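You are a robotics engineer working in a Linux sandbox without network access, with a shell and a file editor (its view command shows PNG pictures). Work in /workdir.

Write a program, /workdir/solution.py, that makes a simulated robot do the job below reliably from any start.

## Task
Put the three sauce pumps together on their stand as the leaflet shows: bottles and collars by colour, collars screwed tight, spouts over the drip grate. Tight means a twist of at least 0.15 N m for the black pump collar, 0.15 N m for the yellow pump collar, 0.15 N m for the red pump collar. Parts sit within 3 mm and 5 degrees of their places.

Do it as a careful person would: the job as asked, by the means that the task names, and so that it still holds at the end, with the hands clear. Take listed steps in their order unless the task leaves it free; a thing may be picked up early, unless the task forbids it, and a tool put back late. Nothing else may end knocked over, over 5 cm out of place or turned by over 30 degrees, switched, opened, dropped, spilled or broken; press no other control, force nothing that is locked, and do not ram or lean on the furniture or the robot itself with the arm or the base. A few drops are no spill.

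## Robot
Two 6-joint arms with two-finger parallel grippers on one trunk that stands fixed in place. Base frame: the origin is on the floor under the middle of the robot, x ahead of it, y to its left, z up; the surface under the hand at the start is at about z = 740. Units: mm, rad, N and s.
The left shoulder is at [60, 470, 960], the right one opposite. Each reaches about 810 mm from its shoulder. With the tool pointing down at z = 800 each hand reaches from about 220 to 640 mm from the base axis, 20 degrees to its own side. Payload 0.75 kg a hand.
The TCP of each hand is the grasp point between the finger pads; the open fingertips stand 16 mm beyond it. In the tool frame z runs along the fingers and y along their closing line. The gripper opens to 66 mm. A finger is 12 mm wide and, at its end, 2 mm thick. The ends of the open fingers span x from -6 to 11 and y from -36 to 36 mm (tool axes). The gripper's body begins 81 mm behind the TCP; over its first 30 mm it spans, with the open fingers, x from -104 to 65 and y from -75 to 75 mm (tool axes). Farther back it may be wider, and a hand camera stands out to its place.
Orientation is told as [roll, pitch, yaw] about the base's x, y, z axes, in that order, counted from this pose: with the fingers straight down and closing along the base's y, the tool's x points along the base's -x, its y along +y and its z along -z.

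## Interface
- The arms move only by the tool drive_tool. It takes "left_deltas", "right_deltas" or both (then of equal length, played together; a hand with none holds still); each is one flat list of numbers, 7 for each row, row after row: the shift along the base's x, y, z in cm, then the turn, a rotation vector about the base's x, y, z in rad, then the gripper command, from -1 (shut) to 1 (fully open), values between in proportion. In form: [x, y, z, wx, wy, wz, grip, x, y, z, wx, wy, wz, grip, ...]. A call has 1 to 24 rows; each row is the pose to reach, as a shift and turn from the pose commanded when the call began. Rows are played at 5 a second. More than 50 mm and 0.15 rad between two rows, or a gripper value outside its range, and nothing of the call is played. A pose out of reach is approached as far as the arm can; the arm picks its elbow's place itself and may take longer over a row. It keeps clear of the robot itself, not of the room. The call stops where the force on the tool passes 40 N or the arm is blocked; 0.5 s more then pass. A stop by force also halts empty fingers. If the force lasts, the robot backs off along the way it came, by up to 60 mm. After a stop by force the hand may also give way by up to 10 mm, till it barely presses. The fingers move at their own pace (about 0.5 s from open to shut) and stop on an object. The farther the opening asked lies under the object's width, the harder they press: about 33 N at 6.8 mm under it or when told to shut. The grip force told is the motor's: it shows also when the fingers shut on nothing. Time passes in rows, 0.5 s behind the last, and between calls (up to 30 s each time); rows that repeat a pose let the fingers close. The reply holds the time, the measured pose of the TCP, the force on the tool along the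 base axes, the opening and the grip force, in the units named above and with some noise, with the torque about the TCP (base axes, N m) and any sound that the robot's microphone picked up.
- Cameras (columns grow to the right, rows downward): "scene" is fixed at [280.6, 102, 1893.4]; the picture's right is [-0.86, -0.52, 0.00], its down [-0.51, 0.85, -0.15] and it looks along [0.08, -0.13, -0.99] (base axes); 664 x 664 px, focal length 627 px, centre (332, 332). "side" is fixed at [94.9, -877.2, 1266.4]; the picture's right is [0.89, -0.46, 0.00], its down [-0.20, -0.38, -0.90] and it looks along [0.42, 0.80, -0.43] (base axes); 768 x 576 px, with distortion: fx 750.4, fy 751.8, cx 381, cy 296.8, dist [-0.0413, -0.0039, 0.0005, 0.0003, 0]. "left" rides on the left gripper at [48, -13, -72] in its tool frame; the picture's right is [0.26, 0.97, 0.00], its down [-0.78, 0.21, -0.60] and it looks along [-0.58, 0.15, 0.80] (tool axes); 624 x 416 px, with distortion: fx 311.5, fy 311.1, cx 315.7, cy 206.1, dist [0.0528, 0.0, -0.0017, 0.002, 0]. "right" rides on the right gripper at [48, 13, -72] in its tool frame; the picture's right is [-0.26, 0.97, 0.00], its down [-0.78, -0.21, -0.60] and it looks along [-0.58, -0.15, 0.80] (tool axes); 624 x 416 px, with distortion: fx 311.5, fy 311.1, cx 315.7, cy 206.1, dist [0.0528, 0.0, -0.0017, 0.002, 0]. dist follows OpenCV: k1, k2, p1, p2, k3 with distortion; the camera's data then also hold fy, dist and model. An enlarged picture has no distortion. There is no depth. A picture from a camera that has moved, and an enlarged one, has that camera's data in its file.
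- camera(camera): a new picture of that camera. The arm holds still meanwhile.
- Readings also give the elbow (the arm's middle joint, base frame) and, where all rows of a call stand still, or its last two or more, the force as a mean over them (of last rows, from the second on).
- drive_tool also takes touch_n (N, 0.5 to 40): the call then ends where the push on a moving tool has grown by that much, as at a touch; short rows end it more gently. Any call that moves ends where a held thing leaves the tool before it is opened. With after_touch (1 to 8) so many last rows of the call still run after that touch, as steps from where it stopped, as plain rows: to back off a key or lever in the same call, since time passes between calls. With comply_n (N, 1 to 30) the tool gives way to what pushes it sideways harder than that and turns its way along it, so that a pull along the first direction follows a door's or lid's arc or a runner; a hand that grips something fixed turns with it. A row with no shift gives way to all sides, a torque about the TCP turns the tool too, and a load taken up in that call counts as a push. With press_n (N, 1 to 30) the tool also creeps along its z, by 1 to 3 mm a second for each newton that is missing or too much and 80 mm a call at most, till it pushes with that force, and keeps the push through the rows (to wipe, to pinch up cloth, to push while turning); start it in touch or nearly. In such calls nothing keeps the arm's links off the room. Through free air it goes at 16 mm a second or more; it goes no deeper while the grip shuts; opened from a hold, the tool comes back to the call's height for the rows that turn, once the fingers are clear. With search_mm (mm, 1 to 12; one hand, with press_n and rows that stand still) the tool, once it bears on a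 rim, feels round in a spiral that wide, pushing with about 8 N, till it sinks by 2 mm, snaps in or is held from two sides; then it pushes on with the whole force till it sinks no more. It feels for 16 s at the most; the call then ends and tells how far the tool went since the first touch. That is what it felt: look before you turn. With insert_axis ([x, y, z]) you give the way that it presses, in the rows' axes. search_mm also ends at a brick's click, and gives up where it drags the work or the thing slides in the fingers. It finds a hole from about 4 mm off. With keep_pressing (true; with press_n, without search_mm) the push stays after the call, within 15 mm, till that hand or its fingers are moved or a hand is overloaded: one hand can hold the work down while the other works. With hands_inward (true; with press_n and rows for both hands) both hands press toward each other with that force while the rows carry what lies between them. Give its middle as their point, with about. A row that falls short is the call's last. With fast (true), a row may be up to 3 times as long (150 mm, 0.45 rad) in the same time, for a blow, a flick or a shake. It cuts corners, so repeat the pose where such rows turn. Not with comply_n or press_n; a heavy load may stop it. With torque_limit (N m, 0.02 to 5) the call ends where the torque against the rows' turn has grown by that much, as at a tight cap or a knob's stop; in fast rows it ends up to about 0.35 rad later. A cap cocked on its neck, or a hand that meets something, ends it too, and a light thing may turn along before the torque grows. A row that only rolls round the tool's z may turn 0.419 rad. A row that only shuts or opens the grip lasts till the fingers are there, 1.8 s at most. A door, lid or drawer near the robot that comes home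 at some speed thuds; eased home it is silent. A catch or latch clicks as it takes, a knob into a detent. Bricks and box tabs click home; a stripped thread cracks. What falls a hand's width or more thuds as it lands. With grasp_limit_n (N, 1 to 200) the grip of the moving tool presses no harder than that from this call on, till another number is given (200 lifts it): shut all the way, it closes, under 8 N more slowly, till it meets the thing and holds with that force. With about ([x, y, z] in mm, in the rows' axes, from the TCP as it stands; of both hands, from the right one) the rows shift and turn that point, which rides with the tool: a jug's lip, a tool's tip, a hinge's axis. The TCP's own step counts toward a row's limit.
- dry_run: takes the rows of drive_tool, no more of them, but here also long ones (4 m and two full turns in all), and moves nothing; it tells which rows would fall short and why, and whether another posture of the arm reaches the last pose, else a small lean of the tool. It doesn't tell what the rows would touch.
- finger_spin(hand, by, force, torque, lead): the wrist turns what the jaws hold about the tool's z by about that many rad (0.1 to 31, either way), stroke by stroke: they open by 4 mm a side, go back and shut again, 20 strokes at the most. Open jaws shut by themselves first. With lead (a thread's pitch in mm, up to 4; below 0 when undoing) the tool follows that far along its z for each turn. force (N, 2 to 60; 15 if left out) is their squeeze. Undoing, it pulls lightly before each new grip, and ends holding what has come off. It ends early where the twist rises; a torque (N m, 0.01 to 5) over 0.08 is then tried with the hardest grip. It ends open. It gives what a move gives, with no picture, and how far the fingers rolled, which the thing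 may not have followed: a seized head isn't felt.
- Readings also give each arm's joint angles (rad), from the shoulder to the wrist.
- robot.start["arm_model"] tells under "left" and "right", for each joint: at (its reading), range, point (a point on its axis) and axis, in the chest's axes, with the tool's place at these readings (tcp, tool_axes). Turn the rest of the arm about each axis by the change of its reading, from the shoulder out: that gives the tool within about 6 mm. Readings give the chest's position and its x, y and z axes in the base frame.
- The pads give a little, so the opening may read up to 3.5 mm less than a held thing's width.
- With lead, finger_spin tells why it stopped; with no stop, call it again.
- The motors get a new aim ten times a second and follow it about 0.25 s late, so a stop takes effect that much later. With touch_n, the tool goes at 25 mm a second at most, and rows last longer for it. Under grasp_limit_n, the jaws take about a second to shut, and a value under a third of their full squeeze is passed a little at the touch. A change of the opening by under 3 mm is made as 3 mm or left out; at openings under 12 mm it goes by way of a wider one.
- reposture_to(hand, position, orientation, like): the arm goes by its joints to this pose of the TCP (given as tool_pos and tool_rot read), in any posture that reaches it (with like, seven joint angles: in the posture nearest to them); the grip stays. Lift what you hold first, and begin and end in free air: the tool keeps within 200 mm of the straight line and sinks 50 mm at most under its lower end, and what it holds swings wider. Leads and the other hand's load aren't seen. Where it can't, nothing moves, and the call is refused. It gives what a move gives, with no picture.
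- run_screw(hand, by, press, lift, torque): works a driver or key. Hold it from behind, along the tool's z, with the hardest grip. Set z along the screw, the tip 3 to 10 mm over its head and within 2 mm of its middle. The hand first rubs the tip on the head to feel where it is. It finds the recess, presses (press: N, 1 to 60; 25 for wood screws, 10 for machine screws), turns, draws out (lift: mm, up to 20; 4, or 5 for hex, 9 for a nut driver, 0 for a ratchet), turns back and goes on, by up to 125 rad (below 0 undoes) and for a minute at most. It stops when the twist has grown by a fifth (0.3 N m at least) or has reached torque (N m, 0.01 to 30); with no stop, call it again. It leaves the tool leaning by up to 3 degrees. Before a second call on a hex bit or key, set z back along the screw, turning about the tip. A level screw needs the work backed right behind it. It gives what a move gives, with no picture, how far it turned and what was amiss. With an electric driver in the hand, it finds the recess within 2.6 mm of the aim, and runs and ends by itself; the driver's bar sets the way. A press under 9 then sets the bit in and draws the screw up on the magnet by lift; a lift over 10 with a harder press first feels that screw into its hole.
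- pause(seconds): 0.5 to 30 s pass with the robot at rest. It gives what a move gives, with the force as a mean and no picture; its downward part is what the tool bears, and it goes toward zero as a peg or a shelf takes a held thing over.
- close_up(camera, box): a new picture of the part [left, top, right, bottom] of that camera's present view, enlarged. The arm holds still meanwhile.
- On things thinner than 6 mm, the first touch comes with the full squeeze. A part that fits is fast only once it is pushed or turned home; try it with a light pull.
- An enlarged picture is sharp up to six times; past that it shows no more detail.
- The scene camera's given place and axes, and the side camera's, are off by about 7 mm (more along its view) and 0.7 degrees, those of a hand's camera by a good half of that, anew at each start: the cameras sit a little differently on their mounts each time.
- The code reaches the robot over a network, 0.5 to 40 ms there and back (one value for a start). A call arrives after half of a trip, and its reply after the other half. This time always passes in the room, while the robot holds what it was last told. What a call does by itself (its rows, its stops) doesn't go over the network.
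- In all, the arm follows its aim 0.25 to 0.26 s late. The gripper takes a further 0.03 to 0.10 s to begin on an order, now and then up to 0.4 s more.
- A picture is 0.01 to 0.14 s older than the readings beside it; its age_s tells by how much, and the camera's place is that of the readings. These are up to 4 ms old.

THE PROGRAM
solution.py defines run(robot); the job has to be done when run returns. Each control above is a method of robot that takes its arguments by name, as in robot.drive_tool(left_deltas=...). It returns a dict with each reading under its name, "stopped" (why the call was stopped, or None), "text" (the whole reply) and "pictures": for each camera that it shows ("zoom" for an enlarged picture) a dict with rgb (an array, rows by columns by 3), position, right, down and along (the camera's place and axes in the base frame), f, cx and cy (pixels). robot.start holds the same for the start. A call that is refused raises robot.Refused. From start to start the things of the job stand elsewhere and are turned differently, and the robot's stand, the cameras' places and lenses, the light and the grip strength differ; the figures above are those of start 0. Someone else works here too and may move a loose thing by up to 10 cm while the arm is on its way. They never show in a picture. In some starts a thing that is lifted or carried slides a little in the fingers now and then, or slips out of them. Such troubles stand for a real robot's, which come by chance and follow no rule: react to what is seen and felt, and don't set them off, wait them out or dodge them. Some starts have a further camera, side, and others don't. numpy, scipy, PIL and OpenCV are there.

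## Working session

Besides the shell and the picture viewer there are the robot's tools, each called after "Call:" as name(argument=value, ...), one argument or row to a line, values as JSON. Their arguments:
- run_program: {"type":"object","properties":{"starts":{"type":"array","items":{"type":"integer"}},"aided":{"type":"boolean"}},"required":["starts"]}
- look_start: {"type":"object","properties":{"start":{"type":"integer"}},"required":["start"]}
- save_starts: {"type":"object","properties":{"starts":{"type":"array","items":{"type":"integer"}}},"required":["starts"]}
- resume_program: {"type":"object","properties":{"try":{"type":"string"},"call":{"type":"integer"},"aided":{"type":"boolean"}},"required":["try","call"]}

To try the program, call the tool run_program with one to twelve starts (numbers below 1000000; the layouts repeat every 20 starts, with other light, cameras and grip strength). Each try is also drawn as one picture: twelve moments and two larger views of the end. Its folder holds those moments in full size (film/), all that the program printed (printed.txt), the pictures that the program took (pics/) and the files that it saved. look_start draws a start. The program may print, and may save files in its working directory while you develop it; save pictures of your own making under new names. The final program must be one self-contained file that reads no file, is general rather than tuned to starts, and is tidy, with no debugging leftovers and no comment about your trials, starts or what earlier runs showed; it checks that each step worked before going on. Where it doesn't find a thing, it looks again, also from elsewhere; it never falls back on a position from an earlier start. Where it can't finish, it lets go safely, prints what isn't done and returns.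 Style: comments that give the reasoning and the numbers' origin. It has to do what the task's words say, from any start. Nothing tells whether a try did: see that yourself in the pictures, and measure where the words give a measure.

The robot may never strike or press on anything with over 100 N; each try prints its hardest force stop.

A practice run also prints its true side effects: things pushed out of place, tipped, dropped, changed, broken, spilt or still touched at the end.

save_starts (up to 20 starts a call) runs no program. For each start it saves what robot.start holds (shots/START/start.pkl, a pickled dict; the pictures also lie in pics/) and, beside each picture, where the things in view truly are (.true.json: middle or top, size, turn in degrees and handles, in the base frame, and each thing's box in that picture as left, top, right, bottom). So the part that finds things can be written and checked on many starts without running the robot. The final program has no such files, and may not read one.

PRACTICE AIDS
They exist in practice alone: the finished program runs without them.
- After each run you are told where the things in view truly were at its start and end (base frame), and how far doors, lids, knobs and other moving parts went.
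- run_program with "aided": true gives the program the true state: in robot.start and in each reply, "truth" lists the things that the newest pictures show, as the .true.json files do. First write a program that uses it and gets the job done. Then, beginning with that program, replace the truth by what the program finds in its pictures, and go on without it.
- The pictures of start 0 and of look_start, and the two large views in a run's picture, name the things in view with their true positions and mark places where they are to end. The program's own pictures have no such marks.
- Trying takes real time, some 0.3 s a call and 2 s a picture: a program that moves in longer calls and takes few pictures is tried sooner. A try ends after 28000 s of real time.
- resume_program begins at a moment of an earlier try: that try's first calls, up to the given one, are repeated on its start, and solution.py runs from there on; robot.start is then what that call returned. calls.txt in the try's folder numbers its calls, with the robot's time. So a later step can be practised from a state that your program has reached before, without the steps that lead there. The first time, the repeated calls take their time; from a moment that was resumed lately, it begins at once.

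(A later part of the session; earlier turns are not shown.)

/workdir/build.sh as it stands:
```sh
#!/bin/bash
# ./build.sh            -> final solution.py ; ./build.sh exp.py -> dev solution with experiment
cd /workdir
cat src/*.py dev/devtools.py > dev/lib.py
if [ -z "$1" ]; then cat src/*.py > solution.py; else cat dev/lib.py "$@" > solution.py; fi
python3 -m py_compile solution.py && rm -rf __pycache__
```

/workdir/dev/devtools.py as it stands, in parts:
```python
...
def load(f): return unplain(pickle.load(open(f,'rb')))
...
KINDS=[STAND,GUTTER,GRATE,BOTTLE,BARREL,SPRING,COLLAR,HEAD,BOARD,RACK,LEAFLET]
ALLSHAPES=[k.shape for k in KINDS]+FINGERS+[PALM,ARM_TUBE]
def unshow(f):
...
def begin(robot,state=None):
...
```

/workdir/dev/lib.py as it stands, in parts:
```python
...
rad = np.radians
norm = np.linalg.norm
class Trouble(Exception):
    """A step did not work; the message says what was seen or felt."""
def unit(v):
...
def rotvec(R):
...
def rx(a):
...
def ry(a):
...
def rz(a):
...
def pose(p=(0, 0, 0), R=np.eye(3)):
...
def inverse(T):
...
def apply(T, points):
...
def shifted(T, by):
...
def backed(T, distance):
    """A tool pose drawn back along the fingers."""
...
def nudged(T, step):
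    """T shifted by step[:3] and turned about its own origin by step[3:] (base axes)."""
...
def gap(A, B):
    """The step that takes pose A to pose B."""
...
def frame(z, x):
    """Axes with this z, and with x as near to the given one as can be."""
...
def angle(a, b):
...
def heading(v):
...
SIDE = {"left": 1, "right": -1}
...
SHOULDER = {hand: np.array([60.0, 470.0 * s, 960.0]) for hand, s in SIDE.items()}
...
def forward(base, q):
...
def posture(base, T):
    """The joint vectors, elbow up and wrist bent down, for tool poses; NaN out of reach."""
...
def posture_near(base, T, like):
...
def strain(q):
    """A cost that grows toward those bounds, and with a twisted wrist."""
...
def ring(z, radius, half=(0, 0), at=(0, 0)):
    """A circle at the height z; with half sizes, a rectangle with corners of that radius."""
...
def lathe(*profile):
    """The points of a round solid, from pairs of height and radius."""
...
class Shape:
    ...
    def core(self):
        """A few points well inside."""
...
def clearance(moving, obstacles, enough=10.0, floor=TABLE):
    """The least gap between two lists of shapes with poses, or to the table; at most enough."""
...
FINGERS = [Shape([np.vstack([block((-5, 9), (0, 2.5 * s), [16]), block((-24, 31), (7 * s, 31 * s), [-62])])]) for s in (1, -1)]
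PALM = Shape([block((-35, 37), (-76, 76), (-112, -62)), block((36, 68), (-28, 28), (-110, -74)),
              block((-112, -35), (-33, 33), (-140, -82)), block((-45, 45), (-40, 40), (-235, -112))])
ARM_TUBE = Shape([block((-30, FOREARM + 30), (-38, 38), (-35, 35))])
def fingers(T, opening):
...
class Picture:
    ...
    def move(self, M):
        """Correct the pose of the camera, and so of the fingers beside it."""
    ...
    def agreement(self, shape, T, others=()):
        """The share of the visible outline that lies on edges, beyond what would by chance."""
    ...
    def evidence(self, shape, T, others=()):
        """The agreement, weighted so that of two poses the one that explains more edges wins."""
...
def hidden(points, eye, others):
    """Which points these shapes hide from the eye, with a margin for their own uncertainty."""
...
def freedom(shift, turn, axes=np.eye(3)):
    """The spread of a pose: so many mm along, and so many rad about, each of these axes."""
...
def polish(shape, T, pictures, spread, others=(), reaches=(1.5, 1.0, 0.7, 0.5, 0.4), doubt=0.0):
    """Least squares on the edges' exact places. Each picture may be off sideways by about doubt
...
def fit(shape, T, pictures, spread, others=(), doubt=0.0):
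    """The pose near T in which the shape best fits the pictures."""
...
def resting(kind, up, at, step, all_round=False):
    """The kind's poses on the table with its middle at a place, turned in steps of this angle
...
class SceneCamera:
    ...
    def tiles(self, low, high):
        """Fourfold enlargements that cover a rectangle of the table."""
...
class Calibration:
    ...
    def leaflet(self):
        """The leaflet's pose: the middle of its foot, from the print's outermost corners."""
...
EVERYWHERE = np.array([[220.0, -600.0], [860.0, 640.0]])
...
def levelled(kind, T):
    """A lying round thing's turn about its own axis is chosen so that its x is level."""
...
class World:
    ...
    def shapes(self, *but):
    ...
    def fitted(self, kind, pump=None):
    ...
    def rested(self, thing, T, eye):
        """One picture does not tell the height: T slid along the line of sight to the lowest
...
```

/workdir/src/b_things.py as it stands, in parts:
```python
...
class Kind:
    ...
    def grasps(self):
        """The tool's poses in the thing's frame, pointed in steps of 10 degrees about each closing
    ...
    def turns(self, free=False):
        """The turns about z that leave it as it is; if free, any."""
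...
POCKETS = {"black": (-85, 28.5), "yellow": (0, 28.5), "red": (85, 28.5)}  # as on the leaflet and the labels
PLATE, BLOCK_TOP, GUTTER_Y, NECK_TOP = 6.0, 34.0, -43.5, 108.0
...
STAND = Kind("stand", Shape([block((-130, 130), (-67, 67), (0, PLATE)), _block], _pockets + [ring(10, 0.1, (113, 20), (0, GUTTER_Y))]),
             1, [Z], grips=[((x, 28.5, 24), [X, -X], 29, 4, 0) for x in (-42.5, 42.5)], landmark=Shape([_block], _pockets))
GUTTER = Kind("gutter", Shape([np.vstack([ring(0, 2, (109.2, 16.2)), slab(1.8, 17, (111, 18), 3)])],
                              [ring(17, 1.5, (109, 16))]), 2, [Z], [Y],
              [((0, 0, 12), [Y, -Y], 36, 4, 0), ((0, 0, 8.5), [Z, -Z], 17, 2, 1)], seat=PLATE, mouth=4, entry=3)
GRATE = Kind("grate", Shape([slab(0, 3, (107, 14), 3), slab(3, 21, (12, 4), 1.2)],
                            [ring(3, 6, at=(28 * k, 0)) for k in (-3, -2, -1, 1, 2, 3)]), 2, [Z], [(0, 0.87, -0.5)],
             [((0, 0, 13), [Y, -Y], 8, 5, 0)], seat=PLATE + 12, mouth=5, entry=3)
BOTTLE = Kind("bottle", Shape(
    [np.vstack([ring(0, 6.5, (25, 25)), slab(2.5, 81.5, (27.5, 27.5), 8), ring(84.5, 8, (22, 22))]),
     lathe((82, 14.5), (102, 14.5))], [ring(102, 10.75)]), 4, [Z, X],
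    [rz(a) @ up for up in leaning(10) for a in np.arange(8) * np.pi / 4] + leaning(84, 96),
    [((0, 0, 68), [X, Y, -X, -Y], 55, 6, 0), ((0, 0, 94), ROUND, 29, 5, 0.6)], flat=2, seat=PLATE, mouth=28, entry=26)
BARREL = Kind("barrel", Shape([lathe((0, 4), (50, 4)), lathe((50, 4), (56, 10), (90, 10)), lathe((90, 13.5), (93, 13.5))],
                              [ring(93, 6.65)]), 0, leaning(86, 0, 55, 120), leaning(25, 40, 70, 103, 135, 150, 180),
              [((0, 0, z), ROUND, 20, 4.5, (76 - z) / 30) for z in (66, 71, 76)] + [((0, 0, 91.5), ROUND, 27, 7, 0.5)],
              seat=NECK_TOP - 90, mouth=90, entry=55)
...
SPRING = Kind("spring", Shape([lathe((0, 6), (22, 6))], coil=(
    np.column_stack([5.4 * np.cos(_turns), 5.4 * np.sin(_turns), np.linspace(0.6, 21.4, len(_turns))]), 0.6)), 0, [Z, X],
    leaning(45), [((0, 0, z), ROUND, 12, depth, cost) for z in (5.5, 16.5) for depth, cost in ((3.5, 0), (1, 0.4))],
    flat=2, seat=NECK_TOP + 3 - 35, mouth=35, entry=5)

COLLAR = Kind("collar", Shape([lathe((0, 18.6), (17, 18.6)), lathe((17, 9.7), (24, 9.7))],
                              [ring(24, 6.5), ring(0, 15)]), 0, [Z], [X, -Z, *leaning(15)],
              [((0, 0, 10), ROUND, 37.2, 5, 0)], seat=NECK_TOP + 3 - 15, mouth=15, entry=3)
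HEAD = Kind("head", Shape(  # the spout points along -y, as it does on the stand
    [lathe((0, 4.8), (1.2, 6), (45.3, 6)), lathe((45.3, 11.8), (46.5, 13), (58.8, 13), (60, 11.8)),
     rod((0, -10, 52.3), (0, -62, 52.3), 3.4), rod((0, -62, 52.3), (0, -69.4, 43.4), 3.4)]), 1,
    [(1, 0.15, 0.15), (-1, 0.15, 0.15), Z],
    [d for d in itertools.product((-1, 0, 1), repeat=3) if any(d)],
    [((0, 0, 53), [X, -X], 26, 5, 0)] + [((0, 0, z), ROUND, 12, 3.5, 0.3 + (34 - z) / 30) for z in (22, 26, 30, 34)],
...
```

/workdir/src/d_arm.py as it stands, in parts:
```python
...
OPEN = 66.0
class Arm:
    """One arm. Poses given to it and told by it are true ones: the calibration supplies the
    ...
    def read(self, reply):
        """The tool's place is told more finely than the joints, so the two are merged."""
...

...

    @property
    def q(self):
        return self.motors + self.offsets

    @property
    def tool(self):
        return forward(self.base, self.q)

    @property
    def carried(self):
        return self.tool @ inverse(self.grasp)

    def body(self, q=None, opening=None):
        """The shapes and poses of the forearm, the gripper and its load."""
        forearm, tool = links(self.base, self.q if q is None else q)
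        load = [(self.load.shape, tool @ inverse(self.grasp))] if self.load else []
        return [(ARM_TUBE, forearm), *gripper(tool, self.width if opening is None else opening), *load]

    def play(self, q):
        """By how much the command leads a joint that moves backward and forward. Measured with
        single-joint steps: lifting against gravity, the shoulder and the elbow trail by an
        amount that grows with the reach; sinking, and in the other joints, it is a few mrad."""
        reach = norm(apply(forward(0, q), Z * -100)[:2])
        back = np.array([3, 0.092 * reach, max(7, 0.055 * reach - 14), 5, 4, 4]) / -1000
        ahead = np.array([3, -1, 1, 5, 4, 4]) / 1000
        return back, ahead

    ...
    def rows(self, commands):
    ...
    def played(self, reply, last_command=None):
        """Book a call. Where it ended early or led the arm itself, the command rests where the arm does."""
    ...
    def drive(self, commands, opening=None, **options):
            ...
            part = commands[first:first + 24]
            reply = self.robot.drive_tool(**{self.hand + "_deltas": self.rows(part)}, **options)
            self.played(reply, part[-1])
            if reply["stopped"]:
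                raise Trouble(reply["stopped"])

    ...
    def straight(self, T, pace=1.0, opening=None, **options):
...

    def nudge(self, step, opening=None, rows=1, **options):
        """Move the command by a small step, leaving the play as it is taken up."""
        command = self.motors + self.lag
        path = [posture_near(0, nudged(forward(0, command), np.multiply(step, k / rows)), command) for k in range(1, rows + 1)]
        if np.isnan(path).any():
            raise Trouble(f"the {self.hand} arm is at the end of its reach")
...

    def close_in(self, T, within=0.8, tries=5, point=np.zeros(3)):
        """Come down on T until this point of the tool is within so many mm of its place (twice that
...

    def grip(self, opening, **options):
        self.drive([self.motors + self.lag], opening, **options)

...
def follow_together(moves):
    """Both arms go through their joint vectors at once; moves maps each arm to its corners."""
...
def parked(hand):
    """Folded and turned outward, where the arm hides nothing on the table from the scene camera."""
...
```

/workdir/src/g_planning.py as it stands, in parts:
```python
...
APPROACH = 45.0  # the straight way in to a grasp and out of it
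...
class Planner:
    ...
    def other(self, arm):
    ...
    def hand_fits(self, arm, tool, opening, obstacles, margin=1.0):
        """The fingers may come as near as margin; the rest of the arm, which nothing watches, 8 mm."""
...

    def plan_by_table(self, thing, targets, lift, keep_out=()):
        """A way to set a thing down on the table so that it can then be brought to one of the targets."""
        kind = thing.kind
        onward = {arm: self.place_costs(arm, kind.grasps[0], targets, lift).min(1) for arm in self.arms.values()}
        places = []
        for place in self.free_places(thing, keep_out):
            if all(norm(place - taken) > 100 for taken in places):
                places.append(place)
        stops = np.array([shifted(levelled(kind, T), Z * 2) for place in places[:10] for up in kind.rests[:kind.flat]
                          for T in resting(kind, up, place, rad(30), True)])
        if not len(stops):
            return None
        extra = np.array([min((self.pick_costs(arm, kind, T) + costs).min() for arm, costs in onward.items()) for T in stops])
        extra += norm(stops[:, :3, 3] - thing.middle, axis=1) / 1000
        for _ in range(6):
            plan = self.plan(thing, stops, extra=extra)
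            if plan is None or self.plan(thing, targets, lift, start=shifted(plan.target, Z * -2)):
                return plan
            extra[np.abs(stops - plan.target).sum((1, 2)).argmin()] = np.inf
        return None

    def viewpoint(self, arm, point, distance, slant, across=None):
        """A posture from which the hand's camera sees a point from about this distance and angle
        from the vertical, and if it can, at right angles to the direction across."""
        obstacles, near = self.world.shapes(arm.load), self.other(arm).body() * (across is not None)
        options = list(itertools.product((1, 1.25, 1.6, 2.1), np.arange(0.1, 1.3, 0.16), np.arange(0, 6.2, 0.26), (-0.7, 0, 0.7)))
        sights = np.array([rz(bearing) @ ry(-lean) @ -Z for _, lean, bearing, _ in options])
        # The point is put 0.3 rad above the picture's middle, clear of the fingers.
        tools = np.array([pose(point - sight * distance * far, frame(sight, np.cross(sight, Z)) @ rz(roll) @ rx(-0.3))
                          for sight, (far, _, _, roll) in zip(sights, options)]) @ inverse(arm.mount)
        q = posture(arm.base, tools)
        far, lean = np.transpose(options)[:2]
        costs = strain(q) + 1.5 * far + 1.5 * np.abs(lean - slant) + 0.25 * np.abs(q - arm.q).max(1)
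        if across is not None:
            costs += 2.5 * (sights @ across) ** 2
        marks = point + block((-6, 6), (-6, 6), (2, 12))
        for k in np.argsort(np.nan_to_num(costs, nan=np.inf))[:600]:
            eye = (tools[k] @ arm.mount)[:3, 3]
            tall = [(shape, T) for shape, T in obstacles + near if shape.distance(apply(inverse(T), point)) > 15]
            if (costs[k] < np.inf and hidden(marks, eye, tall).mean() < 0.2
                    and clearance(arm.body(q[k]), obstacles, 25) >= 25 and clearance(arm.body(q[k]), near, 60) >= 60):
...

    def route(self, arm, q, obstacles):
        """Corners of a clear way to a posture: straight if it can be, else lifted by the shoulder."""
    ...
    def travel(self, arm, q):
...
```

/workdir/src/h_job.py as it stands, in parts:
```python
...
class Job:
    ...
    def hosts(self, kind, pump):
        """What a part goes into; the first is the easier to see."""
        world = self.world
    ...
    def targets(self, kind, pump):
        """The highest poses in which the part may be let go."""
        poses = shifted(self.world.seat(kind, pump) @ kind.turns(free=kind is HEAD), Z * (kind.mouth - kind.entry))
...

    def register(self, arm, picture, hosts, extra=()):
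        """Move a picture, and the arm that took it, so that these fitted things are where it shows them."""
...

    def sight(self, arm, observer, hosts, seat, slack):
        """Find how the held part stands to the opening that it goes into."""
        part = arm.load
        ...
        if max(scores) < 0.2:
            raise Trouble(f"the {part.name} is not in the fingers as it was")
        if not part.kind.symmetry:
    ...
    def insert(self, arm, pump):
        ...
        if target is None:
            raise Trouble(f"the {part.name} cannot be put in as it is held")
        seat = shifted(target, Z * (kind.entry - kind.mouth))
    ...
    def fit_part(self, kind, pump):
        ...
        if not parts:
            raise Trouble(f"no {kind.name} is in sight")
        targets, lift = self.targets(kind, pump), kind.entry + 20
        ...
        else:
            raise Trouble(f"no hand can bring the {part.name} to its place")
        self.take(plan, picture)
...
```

View /workdir/pics/a.png

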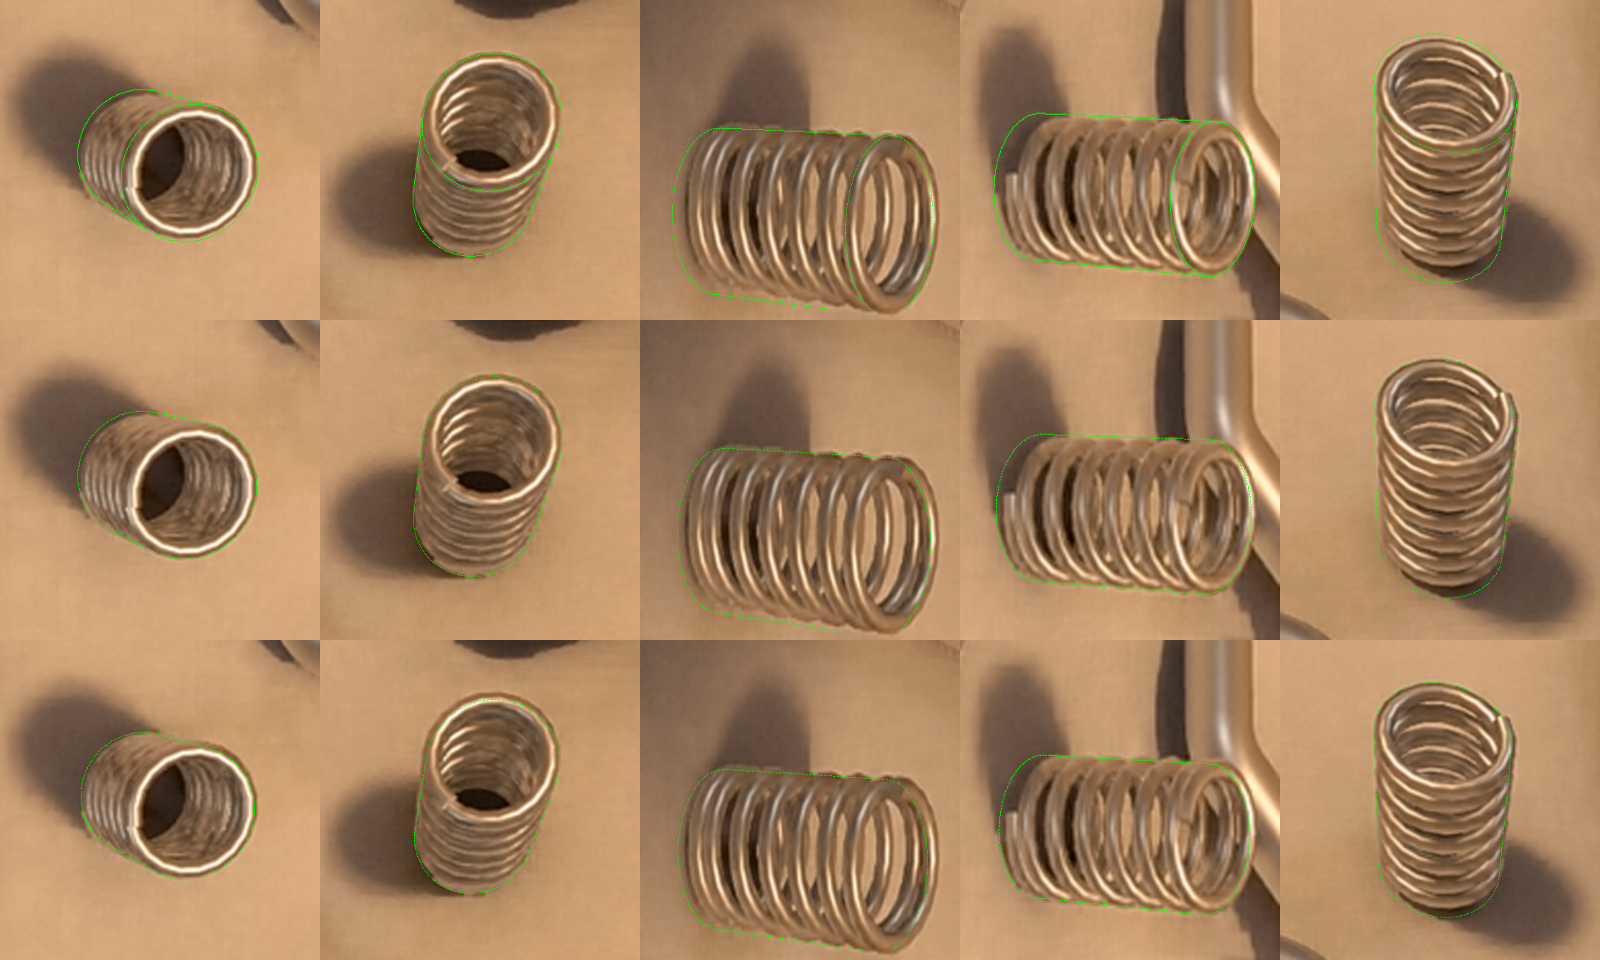

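```bash
cd /workdir; python3 - <<'E'
s=open('src/b_things.py').read()
s=s.replace('''    flat=2, seat=NECK_TOP + 3 - 35, mouth=35, entry=5)
''','''    flat=2, seat=NECK_TOP + 3 - 35, mouth=35, entry=5,
    landmark=Shape([lathe((0, 5.4), (0.6, 6), (21.4, 6), (22, 5.4))], [ring(0, 4.7), ring(22, 4.7)]))
''')
open('src/b_things.py','w').write(s)

s=open('src/d_arm.py').read()
a=s.index('    def close_in('); b=s.index('    def grip(')
s=s[:a]+'''    @property
    def lead(self):
        """The step from the reading to the command; against something, it is what presses."""
        return gap(forward(0, self.motors), forward(0, self.motors + self.lag))

    def close_in(self, T, within=0.8, tries=5, points=np.zeros((1, 3))):
        """Come down on T until these points of the tool are within so many mm of their places (a
        third of the miss counts in height). Each step covers only part of what is left, so that
        the joints keep moving one way: a joint that turns back loses the correction in its play."""
        for attempt in range(tries + 1):
            miss, offs = gap(self.tool, T), apply(T, points) - apply(self.tool, points)
            if norm(offs / [1, 1, 3], axis=1).max() < within and norm(miss[3:]) < 0.02:
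                return True
            if attempt == tries:
                return False
            off, turn = offs.mean(0), np.clip(0.7 * miss[3:], -0.07, 0.07)
            if off[2] > 2.5 and attempt < tries - 2:
                self.straight(shifted(T, Z * 7), pace=0.3)
                continue
            # Sinking, the command lies about 1 mm under the reading; what it lies above that is play.
            sink = min(0.7 * off[2], 0) - 0.8 * max(self.lead[2] + 1, 0) * (off[2] < -2)
            shift = np.r_[0.9 * off[:2], sink] - np.cross(turn, self.tool[:3, :3] @ points.mean(0))
            self.nudge(np.r_[np.clip(shift, -25, 25), turn], rows=1 + int(norm(shift) / 8))

'''+s[b:]
s=s.replace('''            reply = self.robot.drive_tool(**{self.hand + "_deltas": self.rows(part)}, **options)
            self.played(reply, part[-1])
''','''            reply = self.robot.drive_tool(**{self.hand + "_deltas": self.rows(part)}, **options)
            self.played(reply, None if "press_n" in options else part[-1])
''')
s=s.replace('''    def nudge(self, step, opening=None, rows=1, **options):
        """Move the command by a small step, leaving the play as it is taken up."""
        command = self.motors + self.lag
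        path = [posture_near(0, nudged(forward(0, command), np.multiply(step, k / rows)), command) for k in range(1, rows + 1)]
''','''    def nudge(self, step, rows=1, then=(), opening=None, **options):
        """Move the command by a small step, and then to these shifts from there, leaving the play
        as it is taken up."""
        command = self.motors + self.lag
        steps = [np.multiply(step, k / rows) for k in range(1, rows + 1)] + [step + np.r_[shift, 0, 0, 0] for shift in then]
        path = [posture_near(0, nudged(forward(0, command), step), command) for step in steps]
''')
open('src/d_arm.py','w').write(s)

s=open('src/g_planning.py').read()
a=s.index('    def plan_by_table('); b=s.index('    def route(')
s=s[:a]+'''    def plan_by_table(self, thing, targets, lift, keep_out=()):
        """A way to set a thing down on the table so that it can then be brought to one of the
        targets. Where there is none, or there are no targets, it is set down to be easy to take."""
        kind = thing.kind
        places = []
        for place in self.free_places(thing, keep_out):
            if all(norm(place - taken) > 100 for taken in places):
                places.append(place)
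        stops = np.array([shifted(levelled(kind, T), Z * 2) for place in places[:10] for up in kind.rests[:kind.flat]
                          for T in resting(kind, up, place, rad(30), True)])
        if not len(stops):
            return None
        picks = {arm: np.array([self.pick_costs(arm, kind, T) for T in stops]) for arm in self.arms.values()}
        farness = norm(stops[:, :3, 3] - thing.middle, axis=1) / 1000
        if targets is not None:
            extra = farness + np.min([(costs + self.place_costs(arm, kind.grasps[0], targets, lift).min(1)).min(1)
                                      for arm, costs in picks.items()], 0)
            for _ in range(6):
                plan = self.plan(thing, stops, extra=extra)
                if plan is None:
                    break
                if self.plan(thing, targets, lift, start=shifted(plan.target, Z * -2)):
                    return plan
                extra[np.abs(stops - plan.target).sum((1, 2)).argmin()] = np.inf
        # A thing that is upside down is best laid on its side, from where it can be stood up.
        return self.plan(thing, stops, extra=farness + np.min([costs.min(1) for costs in picks.values()], 0) - stops[:, 2, 2])

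    def viewpoint(self, arm, marks, distance, slant, across=None):
        """A posture from which the hand's camera sees most of these points, from about this distance
        and angle from the vertical, and if it can, at right angles to the direction across."""
        point, beside = marks.mean(0), self.other(arm).body() * (across is not None)
        obstacles = self.world.shapes(*[a.load for a in self.arms.values()])
        options = list(itertools.product((1, 1.25, 1.6, 2.1), np.arange(0.1, 1.4, 0.16), np.arange(0, 6.2, 0.26), (-0.7, 0, 0.7)))
        sights = np.array([rz(bearing) @ ry(-lean) @ -Z for _, lean, bearing, _ in options])
        # The point is put 0.3 rad above the picture's middle, clear of the fingers.
        tools = np.array([pose(point - sight * distance * far, frame(sight, np.cross(sight, Z)) @ rz(roll) @ rx(-0.3))
                          for sight, (far, _, _, roll) in zip(sights, options)]) @ inverse(arm.mount)
        q = posture(arm.base, tools)
        far, lean = np.transpose(options)[:2]
        costs = strain(q) + 1.5 * far + 1.5 * np.abs(lean - slant) + 0.25 * np.abs(q - arm.q).max(1)
        if across is not None:
            costs += 2.5 * (sights @ across) ** 2
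        best = None, np.inf
        for k in np.argsort(np.nan_to_num(costs, nan=np.inf))[:700]:
            if not costs[k] < best[1]:
                break
            cost = costs[k] + 5 * hidden(marks, (tools[k] @ arm.mount)[:3, 3], obstacles + beside[:4]).mean()
            if cost < best[1] and clearance(arm.body(q[k]), obstacles, 25) >= 25 and clearance(arm.body(q[k]), beside, 60) >= 60:
                best = q[k], cost
        return best

'''+s[b:]
open('src/g_planning.py','w').write(s)
E
git --version 2>/dev/null; mkdir -p old; mv src/h_job.py old/h_job_v1.py
cat > src/h_handling.py <<'E'


# ---------------------------------------------------------------------------
# Finding, taking and setting down loose things
# ---------------------------------------------------------------------------

def note(*words):
    pass


def show(name, pictures, shapes):
    pass


def checkpoint(job, name, **extra):
    pass


def looseness(kind, T, shift, tilt):
    """The spread of a pose. A round thing's turn about its axis does not show."""
    spread = freedom(shift, 0)
    spread[3:, 3:] = T[:3, :3] * [tilt, tilt, tilt * bool(kind.symmetry)]
    return spread


def untwisted(kind, T, like):
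    """A round thing's pose, with the turn about its axis taken from another."""
    return T if kind.symmetry else pose(T[:3, 3], frame(T[:3, 2], like[:3, 0]))


class Handler:
    def __init__(self, robot):
        self.robot = robot
        self.arms = {hand: Arm(robot, hand) for hand in SIDE}
        self.scene = SceneCamera(robot)
        self.world = self.planner = None

    def prepare(self):
        follow_together({arm: [parked(hand)] for hand, arm in self.arms.items()})
        calibration = Calibration(self.scene, self.arms)
        calibration.run()
        self.world = World(self.scene, calibration.leaflet())
        self.planner = Planner(self.world, self.arms)
        follow_together({arm: [parked(hand)] for hand, arm in self.arms.items()})
        self.survey()

    def survey(self):
        self.planner.park(*self.arms.values())
        self.world.survey(self.scene.tiles(*EVERYWHERE), [arm.load for arm in self.arms.values()])
        note("survey", " ".join(f"{t.name}:{'-' if t.T is None else round(float(t.score), 2)}" for t in self.world.things[1:] if not t.fitted))

    def examine(self, arm, thing, guesses, earlier=()):
        """Fit a loose thing to a picture of the hand's camera, together with earlier ones."""
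        world, shape = self.world, thing.kind.landmark
        picture = arm.picture(thing.middle, shape.radius + 18)
        others = world.shapes(thing) + self.planner.other(arm).body()
        tilt = min(5 / shape.radius, 0.16) * (thing.kind is not STAND) + 0.01
        shift = [2, 2, 1.5] if earlier else [4.5, 4.5, 2]
        fits = []
        for guess in guesses:
            T = fit(shape, guess, [picture], looseness(thing.kind, guess, shift, tilt), others)
            fits.append((picture.evidence(shape, T, others), T))
        score, T = max(fits, key=lambda f: f[0])
        note("examine", thing.name, np.array([s for s, _ in fits]), gap(thing.T, T))
        show("examine", [picture], [(shape, T)])
        if score < 0.25:
            raise Trouble(f"the {thing.name} is not where it was seen")
        if earlier:
            T = polish(shape, T, [picture, *earlier], looseness(thing.kind, T, 2, tilt), others, doubt=0.6)
            note("  both", gap(thing.T, T))
        # The hand's frame is tied to the scene camera's here, so that what lies around is
        # where the hand expects it: the thing is put on that camera's line of sight, and at rest.
        there = world.rested(thing, shifted(T, thing.middle - apply(T, thing.shape.middle)), self.scene.whole.eye)
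        off = (there - T)[:3, 3] * [1, 1, 0.6]
        if thing.view and norm(arm.base + off - SHOULDER[arm.hand]) < 9:
            arm.base, T = arm.base + off, shifted(T, off)
            picture.move(pose(off))
        note("  base", arm.base - SHOULDER[arm.hand])
        thing.T, thing.guesses = levelled(thing.kind, T), [T]
        return picture

    def look_at(self, thing, arms):
        shape = thing.kind.landmark
        marks = apply(thing.T, shape.core[:12])
        views = [(*self.planner.viewpoint(arm, marks, 130 + shape.radius, 0.6, but=thing), arm) for arm in arms]
        q, _, arm = min(views, key=lambda view: view[1])
        if q is None:
            raise Trouble(f"no hand can get a close look at the {thing.name}")
        self.planner.travel(arm, q)
        return self.examine(arm, thing, thing.guesses)

    def take(self, plan, picture):
        arm, thing, planner = plan.arm, plan.thing, self.planner
        tool = thing.T @ plan.grasp
        note("take", thing.name, arm.hand, "cost", round(plan.cost, 2), "tool", tool[:3, 3], tool[:3, 2], "grasp", plan.grasp[:3, 3], plan.opening)
        arm.opening = plan.opening
        planner.travel(arm, posture(arm.base, backed(tool, APPROACH)))
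        before = thing.T
        self.examine(arm, thing, [before], [picture] * (picture.hand == arm.hand))
        if angle(before[:3, 2], thing.T[:3, 2]) > 0.2:
            raise Trouble(f"the {thing.name} lies otherwise than it seemed")
        thing.T = untwisted(thing.kind, thing.T, before)
        tool = thing.T @ plan.grasp
        arm.straight(backed(tool, 12), pace=0.4)
        arm.close_in(tool, within=0.9, tries=5)
        note("  miss", gap(arm.tool, tool))
        arm.grip(0)
        note("  width", arm.width, "of", plan.width)
        thing.view = None
        if not plan.width - 4.5 < arm.width < plan.width + 2.5:
            raise Trouble(f"the fingers shut to {arm.width} mm on the {thing.name}, not to {plan.width}")
        # Closing has drawn the thing into the middle between the fingers.
        aside = (inverse(arm.tool) @ tool)[1, 3]
        arm.load, arm.grasp = thing, inverse(thing.T) @ arm.tool @ pose(Y * aside)

    def lift(self, arm, height=APPROACH):
        arm.straight(shifted(arm.tool, Z * height), pace=0.4)

    def let_go(self, arm):
        """Open where the arm rests, so that it does not spring on, and draw back."""
        thing, lead = arm.load, arm.lead
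        if norm(lead[:2]) > 5 or lead[2] < -5:
            arm.nudge(np.r_[-lead[:2], max(-lead[2] - 2, 0), 0, 0, 0], rows=2)
        thing.T, arm.load = arm.carried, None
        thing.guesses = [thing.T]
        arm.grip(min(arm.width + 10, OPEN))
        arm.straight(backed(arm.tool, APPROACH), pace=0.4)

    def set_down(self, arm, target):
        self.planner.travel(arm, posture(arm.base, shifted(target, Z * APPROACH) @ arm.grasp))
        arm.straight(shifted(target, Z * 10) @ arm.grasp, pace=0.4)
        arm.close_in(shifted(target, Z * -3) @ arm.grasp, within=0.8, tries=3)
        self.let_go(arm)

    def regrasp(self, part, targets, lift, keep_out=()):
        picture = self.look_at(part, self.arms.values())
        plan = self.planner.plan_by_table(part, targets, lift, keep_out)
        if plan is None:
            raise Trouble(f"no hand can take the {part.name} as it lies")
        self.take(plan, picture)
        self.lift(plan.arm)
        self.set_down(plan.arm, plan.target)

    # -- the stand -----------------------------------------------------------

    def reach_to_necks(self, T):
        necks = apply(T, [(*at, 0) for at in POCKETS.values()])
        return np.min([norm((necks - arm.base)[:, :2], axis=1) for arm in self.arms.values()], 0).max()

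    def corridor(self, T):
        start = self.world.stand.T
        return [(STAND.shape, nudged(start, gap(start, T) * share)) for share in np.linspace(0.2, 1, 5)]

    def stand_place(self):
        """Where to draw the stand, and the parts that lie in its way. Each neck must come under a
        hand that points straight down, for only so can a collar be spun. The nearer, the less
        turned and the easier to reach, the better."""
        world, places, options = self.world, [], []
        for dx, dy, turn in itertools.product(np.arange(0, -200, -10), np.arange(-90, 91, 10), (0, -0.1, 0.1, -0.2, 0.2)):
            T = nudged(world.stand.T, [dx, dy, 0, 0, 0, turn])
            reach, overhang = self.reach_to_necks(T), -apply(inverse(world.front) @ T, STAND.shape.corners)[:, 0].min()
            if reach < SPIN_REACH - 8 and overhang < 10:
                places.append((np.hypot(dx, dy) / 100 + 3 * abs(turn) + max(reach - 555, 0) / 25, T))
        for cost, T in sorted(places, key=lambda place: place[0]):
            if len(options) < 60 and clearance([(STAND.shape, shifted(T, Z))], world.shapes(world.stand, *world.parts), 8, 0) >= 8:
                blockers = [part for part in world.parts if part.T is not None and not part.fitted
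                            and clearance([(part.shape, part.T)], self.corridor(T), 12, 0) < 12]
                options.append((cost + 1.5 * len(blockers), T, blockers))
        if not options:
            raise Trouble("there is no room for the stand within the hands' reach")
        return min(options, key=lambda option: option[0])[1:]

    def place_stand(self):
        """The stand is too heavy to lift, but slides when it is drawn by a wall between its pockets."""
        world, stand = self.world, self.world.stand
        if self.reach_to_necks(stand.T) < SPIN_REACH:
            return
        T, blockers = self.stand_place()
        note("stand to", T[:3, 3], gap(stand.T, T), self.reach_to_necks(T), [b.name for b in blockers])
        for part in blockers:
            self.regrasp(part, None, 0, self.corridor(T))
        picture = self.look_at(stand, self.arms.values())
        plan = self.planner.plan(stand, T[None])
        if plan is None:
            raise Trouble("no hand can draw the stand nearer")
        self.take(plan, picture)
        arm = plan.arm
        goal = pose([*T[:2, 3], arm.carried[2, 3]], T[:3, :3]) @ arm.grasp
        arm.straight(goal, pace=0.3)
        for _ in range(3):  # the soft arm stays behind its command by what it takes to draw the stand
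            if norm(gap(arm.tool, goal)[:2]) > 4:
                arm.nudge(gap(arm.tool, goal) * [1, 1, 0, 0, 0, 0.5], rows=3)
        note("  drawn", gap(arm.tool, goal))
        self.let_go(arm)
        stand.score = np.inf
        self.survey()
        note("stand at", stand.T[:3, 3], heading(stand.T[:3, 0]), self.reach_to_necks(stand.T))
        if self.reach_to_necks(stand.T) > SPIN_REACH:
            raise Trouble("the stand has not come near enough")


SPIN_REACH = 585.0  # from the shoulder's axis; the kinematics give 595 mm for a hand straight over a neck
E
cat > src/i_fitting.py <<'E'


# ---------------------------------------------------------------------------
# Fitting the parts. The clearances are about half a millimetre, so the held
# part and its opening are seen together by both hands' cameras, from two sides.
# ---------------------------------------------------------------------------

class Fitter(Handler):
    def hosts(self, kind, pump):
        """What a part goes into; the first is the easier to see."""
        world = self.world
        below = {GUTTER: [], GRATE: [GUTTER], BOTTLE: [], BARREL: [BOTTLE], SPRING: [BOTTLE, BARREL],
                 COLLAR: [BOTTLE], HEAD: [BOTTLE, COLLAR]}[kind]
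        return [world.stand] * (BOTTLE not in below) + [world.fitted(k, pump) for k in below]

    def targets(self, kind, pump):
        """The highest poses in which the part may be let go."""
        poses = shifted(self.world.seat(kind, pump) @ kind.turns(free=kind is HEAD), Z * (kind.mouth - kind.entry))
        if kind is HEAD:
            heads = [(part.shape, part.T) for part in self.world.parts if part.fitted and part.kind is HEAD]
            poses = poses[[clearance([(kind.shape, shifted(T, Z * -10))], heads, 8) >= 8 for T in poses]]
        return poses

    def in_the_way(self, looker, *but):
        """All that may hide something from this hand's camera, except its own fingers."""
        loads = [arm.load for arm in self.arms.values()]
        held = [(arm.load.shape, arm.carried) for arm in self.arms.values() if arm.load and arm.load not in but]
        return self.world.shapes(*loads, *but) + held + self.planner.other(looker).body()[:4]

    def registered(self, looker, hosts, mouth, point, half):
        """A picture, moved along with the arm that took it so that the hosts are where it shows
        them; None if it does not show them."""
        picture = looker.picture(point, half)
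        for host in hosts:
            shape, others, first = host.kind.landmark, self.in_the_way(looker, host), host is hosts[0]
            if first:
                T = fit(shape, host.T, [picture], looseness(host.kind, host.T, 3.5, 0.012), others)
            else:
                T = polish(shape, host.T, [picture], freedom(0.6, 0.001), others, (1.0, 0.7, 0.5, 0.4))
            score, M = picture.agreement(shape, T, others), host.T @ inverse(T)
            note("  register", looker.hand, host.name, round(score, 2), apply(M, mouth) - mouth, rotvec(M[:3, :3]) * 57)
            if first and score < 0.25:
                show("unregistered", [picture], [(shape, T)])
                return None
            if score >= 0.25:
                picture.move(M)
                looker.base = looker.base + apply(M, mouth) - mouth
        return picture

    def locate(self, part, guess, lookers, hosts, mouth, point, half, shift, tilt):
        """The part's pose relative to its hosts, as the cameras show it, and how well it fits."""
        pictures = []
        for looker in lookers:
            if picture := self.registered(looker, hosts, mouth, point, half):
                pictures.append((looker, picture))
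        if not pictures:
            raise Trouble(f"the {hosts[0].name} is not where it was")
        guess = guess()
        for looker, picture in pictures:
            picture.blockers += self.in_the_way(looker, part)
        pictures, shape = [picture for _, picture in pictures], part.kind.landmark
        T = untwisted(part.kind, fit(shape, guess, pictures, looseness(part.kind, guess, shift, tilt)), guess)
        scores = np.array([picture.agreement(shape, T) for picture in pictures])
        note("  locate", part.name, scores, gap(guess, T) * [1, 1, 1, 57, 57, 57])
        show("locate", pictures, [(shape, T)] + [(host.kind.landmark, host.T) for host in hosts])
        return T, scores.max()

    def sight(self, arm, lookers, hosts, seat, slack):
        """Find how the held part stands to the opening that it goes into."""
        part = arm.load
        mouth, middle = seat[:3, 3] + Z * part.kind.mouth, apply(arm.carried, part.shape.middle)
        half = max(norm(middle - mouth) / 2 + part.shape.radius * 0.8 + 10, 45) * (1.5 if part.kind is BOTTLE else 1)
        T, score = self.locate(part, lambda: arm.carried, lookers, hosts, mouth, (mouth + middle) / 2, half,
                               slack, min(slack / part.shape.radius, 0.12))
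        if score < 0.25:
            raise Trouble(f"the {part.name} is not in the fingers as it was")
        arm.grasp = inverse(T) @ arm.tool
        note("sight", part.name, "to seat", gap(T, seat) * [1, 1, 1, 57, 57, 57])

    def observer_for(self, arm, marks, distance):
        """Bring the other hand's camera to see these points from the side; those that can look."""
        observer = self.planner.other(arm)
        q, cost = self.planner.viewpoint(observer, marks, distance, 1.1, unit((marks.mean(0) - (arm.tool @ arm.mount)[:3, 3]) * [1, 1, 0]))
        note("observer", cost)
        if q is None:
            return [arm]
        self.planner.travel(observer, q)
        return [arm, observer]

    def insert(self, arm, pump):
        world, planner, part = self.world, self.planner, arm.load
        kind, hosts = part.kind, self.hosts(part.kind, pump)
        targets = self.targets(kind, pump)
        costs = planner.place_costs(arm, arm.grasp[None], targets, kind.entry + 20)[0]
        if kind is HEAD:
            costs += 0.2 * np.array([angle(T[:3, 0], world.stand.T[:3, 0]) for T in targets])
        target = next((targets[k] for k in np.argsort(costs) if costs[k] < np.inf
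                       and planner.room_at(arm, part, targets[k], arm.grasp, arm.width)), None)
        if target is None:
            raise Trouble(f"the {part.name} cannot be put in as it is held")
        seat = shifted(target, Z * (kind.entry - kind.mouth))
        over = shifted(seat, Z * kind.mouth)
        planner.travel(arm, posture(arm.base, shifted(over, Z * 20) @ arm.grasp))
        foot = part.shape.corners[apply(seat, part.shape.corners)[:, 2] < seat[2, 3] + 3][::3]
        lookers = self.observer_for(arm, np.vstack([apply(shifted(over, Z * up), foot) for up in (2, 10)]), 170 + part.shape.radius / 2)
        checkpoint(self, "above", arm=arm.hand, pump=pump, seat=seat, lookers=[a.hand for a in lookers], foot=foot)
        self.put_in(arm, lookers, pump, seat, foot)

    def put_in(self, arm, lookers, pump, seat, foot):
        world, planner, part = self.world, self.planner, arm.load
        kind, hosts = part.kind, self.hosts(part.kind, pump)
        over = shifted(seat, Z * kind.mouth)
        self.sight(arm, lookers, hosts, seat, 3)
        for attempt in range(4):
            arm.close_in(shifted(over, Z * 9) @ arm.grasp, 1.0, 3, apply(inverse(arm.grasp), foot))
            self.sight(arm, lookers, hosts, seat, 1.2)
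            arm.close_in(shifted(over, Z * 3.5) @ arm.grasp, 0.6, 5, apply(inverse(arm.grasp), foot))
            note("  hover", gap(arm.carried, over) * [1, 1, 1, 57, 57, 57])
            # It is let go as low as the fingers can come.
            height = next((h for h in np.arange(0, kind.mouth - kind.entry) if planner.hand_fits(
                arm, shifted(seat, Z * h) @ arm.grasp, min(arm.width + 8, OPEN), world.shapes(part))), kind.mouth - kind.entry)
            self.lower(arm, shifted(seat, Z * height), foot)
            self.sight(arm, lookers, hosts, seat, 1.5)
            depth = over[2, 3] - (apply(arm.carried, foot) - apply(seat, foot))[:, 2].max() - seat[2, 3]
            note("  depth", depth, "wanted", kind.mouth - height)
            if depth > kind.entry - 1:
                break
            self.lift(arm, 14 + max(depth, 0))
        else:
            raise Trouble(f"the {part.name} does not go in")
        checkpoint(self, "in", arm=arm.hand, pump=pump, seat=seat, lookers=[a.hand for a in lookers], foot=foot)
        self.let_go(arm)
        self.check(part, lookers, pump, seat)

    def lower(self, arm, target, foot):
        """Feel the held part down to a pose. The command stays at most 4 mm under the reading,
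        which presses with about 6 N; where the part bears on a rim, it is stirred in a circle."""
        stalls, points = 0, apply(inverse(arm.grasp), foot)
        for _ in range(30):
            miss, before = gap(arm.carried, target), arm.carried[2, 3]
            if miss[2] > -0.7 or stalls > 4:
                return
            off, turn = (apply(target, foot) - apply(arm.carried, foot)).mean(0), 0.6 * miss[3:]
            stride = 4 if before - target[2, 3] < 12 or arm.load.kind is not BARREL else 9
            sink = -stride - 1 - arm.lead[2]
            shift = np.r_[np.clip(0.8 * off[:2], -1.5, 1.5), sink] - np.cross(turn, arm.tool[:3, :3] @ points.mean(0))
            circle = [rz(a) @ X * (1.5 + 0.7 * stalls) for a in np.arange(8) * np.pi / 4] + [0 * X] if stalls else []
            arm.nudge(np.r_[shift, turn], then=circle)
            stalls = stalls + 1 if before - arm.carried[2, 3] < 0.6 else 0
            note("    lower", gap(arm.carried, target) * [1, 1, 1, 57, 57, 57], "lead", arm.lead[:3], stalls)

    def check(self, part, lookers, pump, seat):
        kind, hosts = part.kind, self.hosts(part.kind, pump)
        part.T = seat
        top = apply(seat, part.shape.middle) + Z * part.shape.half[2] * 0.6
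        T, score = self.locate(part, lambda: seat, lookers, hosts, top, top, max(part.shape.radius + 10, 45),
                               [1.5, 1.5, 4], min(3 / part.shape.radius, 0.08))
        note("check", part.name, score, gap(seat, T) * [1, 1, 1, 57, 57, 57])
        part.fitted, part.pump = True, pump

    def fit_part(self, kind, pump):
        world, planner = self.world, self.planner
        parts = [part for part in world.parts if part.kind is kind and not part.fitted and part.T is not None
                 and (part.tint not in POCKETS or kind is GUTTER or part.tint == pump)]
        if not parts:
            raise Trouble(f"no {kind.name} is in sight")
        targets, lift = self.targets(kind, pump), kind.entry + 20
        plans = [planner.plan(part, targets, lift) for part in parts]
        note("plans", [p and (p.arm.hand, round(float(p.cost), 2)) for p in plans])
        part, plan = min(zip(parts, plans), key=lambda pair: pair[1].cost if pair[1] else np.inf)
        for _ in range(3):
            picture = self.look_at(part, [plan.arm] if plan else self.arms.values())
            plan = planner.plan(part, targets, lift)
            if plan:
                break
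            self.regrasp(part, targets, lift)
        else:
            raise Trouble(f"no hand can bring the {part.name} to its place")
        self.take(plan, picture)
        self.lift(plan.arm)
        self.insert(plan.arm, pump)


class Job(Fitter):
    pass


STEPS = [(GUTTER, None), (GRATE, None), *itertools.product((BOTTLE, BARREL, SPRING, COLLAR, HEAD), POCKETS)]
E
python3 - <<'E'
s=open('/workdir/src/g_planning.py').read()
s=s.replace("def viewpoint(self, arm, marks, distance, slant, across=None):","def viewpoint(self, arm, marks, distance, slant, across=None, but=None):")
s=s.replace('''        obstacles = self.world.shapes(*[a.load for a in self.arms.values()])
        options''','''        loads = [a.load for a in self.arms.values()]
        obstacles, screens = self.world.shapes(*loads), self.world.shapes(*loads, but) + beside[:4]
        options''')
s=s.replace("[:3, 3], obstacles + beside[:4]).mean()","[:3, 3], screens).mean()")
open('/workdir/src/g_planning.py','w').write(s)
s=open('/workdir/dev/devtools.py').read()
s=s.replace("+FINGERS+[PALM,ARM_TUBE]","+FINGERS+[PALM,ARM_TUBE]+[k.landmark for k in KINDS]")
open('/workdir/dev/devtools.py','w').write(s)
E
cat > dev/j1.py <<'E'
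def run(robot):
    job,_=begin(robot)
    job.prepare(); checkpoint(job,'surveyed')
    job.place_stand(); checkpoint(job,'stand')
    for kind,pump in STEPS[:12]:
        job.fit_part(kind,pump); checkpoint(job,f'{kind.name}_{pump}')
E
./build.sh dev/j1.py
```

```text
(no output)
```

Call:
run_program(
  starts=[5,0],
  aided=true,
)

```text
start 5: the program crashed; ended at 223 s after 168 calls; force stops 0; side effects: pumps gutter is still touched; picture: runs/020_start5/film.png
truly, at the start (base frame, mm): sauce stand middle [497.0, -22.0, 757.0], turned -91.0 degrees; black sauce bottle middle [651.0, 333.0, 795.0], turned -136.0 degrees; pump barrel middle [605.0, -419.0, 758.0], turned 22.0 degrees; pump spring middle [336.0, -131.0, 751.0], turned 105.0 degrees; pump head middle [494.0, -397.0, 775.0], turned -168.0 degrees; yellow sauce bottle middle [609.0, 223.0, 799.0], turned 4.0 degrees; pump barrel middle [644.0, -335.0, 749.0], turned -2.0 degrees; pump spring middle [502.0, -185.0, 759.0], turned 91.0 degrees; pump head middle [397.0, -405.0, 757.0], turned -82.0 degrees; red sauce bottle middle [558.0, 398.0, 799.0], turned -89.0 degrees; pump barrel middle [641.0, -255.0, 753.0], turned 103.0 degrees; pump spring middle [444.0, -262.0, 759.0], turned -35.0 degrees; pump head middle [362.0, -183.0, 753.0], turned -116.0 degrees; drip gutter middle [404.0, 311.0, 756.0], turned -89.0 degrees; drip grate middle [337.0, 311.0, 758.0], turned -89.0 degrees; black pump collar middle [478.0, 248.0, 760.0], turned -176.0 degrees
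truly, at the end (base frame, mm): sauce stand middle [376.0, 20.0, 757.0], turned -94.0 degrees; black sauce bottle middle [651.0, 333.0, 795.0], turned -136.0 degrees; pump barrel middle [605.0, -419.0, 758.0], turned 22.0 degrees; pump spring middle [336.0, -131.0, 751.0], turned 105.0 degrees; pump head middle [494.0, -397.0, 775.0], turned -168.0 degrees; yellow sauce bottle middle [609.0, 223.0, 799.0], turned 4.0 degrees; pump barrel middle [644.0, -335.0, 749.0], turned -2.0 degrees; pump spring middle [502.0, -185.0, 759.0], turned 91.0 degrees; pump head middle [397.0, -405.0, 757.0], turned -82.0 degrees; red sauce bottle middle [558.0, 398.0, 799.0], turned -89.0 degrees; pump barrel middle [641.0, -255.0, 753.0], turned 103.0 degrees; pump spring middle [444.0, -262.0, 759.0], turned -35.0 degrees; pump head middle [362.0, -183.0, 753.0], turned -116.0 degrees; drip gutter middle [337.0, 21.0, 778.0], turned -94.0 degrees; drip grate middle [337.0, 311.0, 758.0], turned -89.0 degrees; black pump collar middle [478.0, 248.0, 760.0], turned -176.0 degrees
Traceback (most recent call last):
  File "solution.py", line 2044, in run
    job.fit_part(kind,pump); checkpoint(job,f'{kind.name}_{pump}')
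    ~~~~~~~~~~~~^^^^^^^^^^^
  File "solution.py", line 1938, in fit_part
    self.insert(plan.arm, pump)
    ~~~~~~~~~~~^^^^^^^^^^^^^^^^
  File "solution.py", line 1864, in insert
    self.put_in(arm, lookers, pump, seat, foot)
    ~~~~~~~~~~~^^^^^^^^^^^^^^^^^^^^^^^^^^^^^^^^
  File "solution.py", line 1887, in put_in
    raise Trouble(f"the {part.name} does not go in")
<run_path>.Trouble: the gutter does not go in

start 0: the program crashed; ended at 217 s after 149 calls; force stops 0; side effects: none; picture: runs/020_start0/film.png
truly, at the start (base frame, mm): sauce stand middle [502.0, 7.0, 757.0], turned -91.0 degrees; black sauce bottle middle [572.0, 291.0, 799.0], turned -92.0 degrees; pump barrel middle [642.0, -202.0, 754.0], turned -56.0 degrees; pump spring middle [430.0, -352.0, 759.0], turned -127.0 degrees; pump head middle [379.0, -163.0, 752.0], turned -61.0 degrees; yellow sauce bottle middle [664.0, 252.0, 795.0], turned -102.0 degrees; pump barrel middle [623.0, -329.0, 757.0], turned -71.0 degrees; pump spring middle [280.0, -244.0, 746.0], turned -83.0 degrees; pump head middle [312.0, -326.0, 752.0], turned 69.0 degrees; red sauce bottle middle [599.0, 379.0, 799.0], turned 132.0 degrees; pump barrel middle [612.0, -424.0, 758.0], turned 17.0 degrees; pump spring middle [324.0, -268.0, 759.0], turned -80.0 degrees; pump head middle [448.0, -262.0, 755.0], turned 173.0 degrees; drip gutter middle [429.0, 344.0, 756.0], turned 91.0 degrees; drip grate middle [351.0, 300.0, 758.0], turned -92.0 degrees; black pump collar middle [491.0, 181.0, 760.0], turned -15.0 degrees
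truly, at the end (base frame, mm): sauce stand middle [356.0, -25.0, 757.0], turned -91.0 degrees; black sauce bottle middle [572.0, 291.0, 799.0], turned -92.0 degrees; pump barrel middle [642.0, -202.0, 754.0], turned -56.0 degrees; pump spring middle [430.0, -352.0, 759.0], turned -127.0 degrees; pump head middle [488.0, -530.0, 747.0], turned 33.0 degrees; yellow sauce bottle middle [664.0, 252.0, 795.0], turned -102.0 degrees; pump barrel middle [623.0, -329.0, 757.0], turned -71.0 degrees; pump spring middle [280.0, -244.0, 746.0], turned -83.0 degrees; pump head middle [312.0, -326.0, 752.0], turned 69.0 degrees; red sauce bottle middle [599.0, 379.0, 799.0], turned 132.0 degrees; pump barrel middle [612.0, -424.0, 758.0], turned 17.0 degrees; pump spring middle [324.0, -268.0, 759.0], turned -80.0 degrees; pump head middle [448.0, -262.0, 755.0], turned 173.0 degrees; drip gutter middle [312.0, -24.0, 754.0], turned 89.0 degrees; drip grate middle [419.0, 302.0, 758.0], turned -92.0 degrees; black pump collar middle [491.0, 181.0, 760.0], turned -15.0 degrees
Traceback (most recent call last):
  File "solution.py", line 2044, in run
    job.fit_part(kind,pump); checkpoint(job,f'{kind.name}_{pump}')
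    ~~~~~~~~~~~~^^^^^^^^^^^
  File "solution.py", line 1936, in fit_part
    self.take(plan, picture)
    ~~~~~~~~~^^^^^^^^^^^^^^^
  File "solution.py", line 1654, in take
    self.examine(arm, thing, [before], [picture] * (picture.hand == arm.hand))
    ~~~~~~~~~~~~^^^^^^^^^^^^^^^^^^^^^^^^^^^^^^^^^^^^^^^^^^^^^^^^^^^^^^^^^^^^^^
  File "solution.py", line 1622, in examine
    raise Trouble(f"the {thing.name} is not where it was seen")
<run_path>.Trouble: the grate is not where it was seen
```

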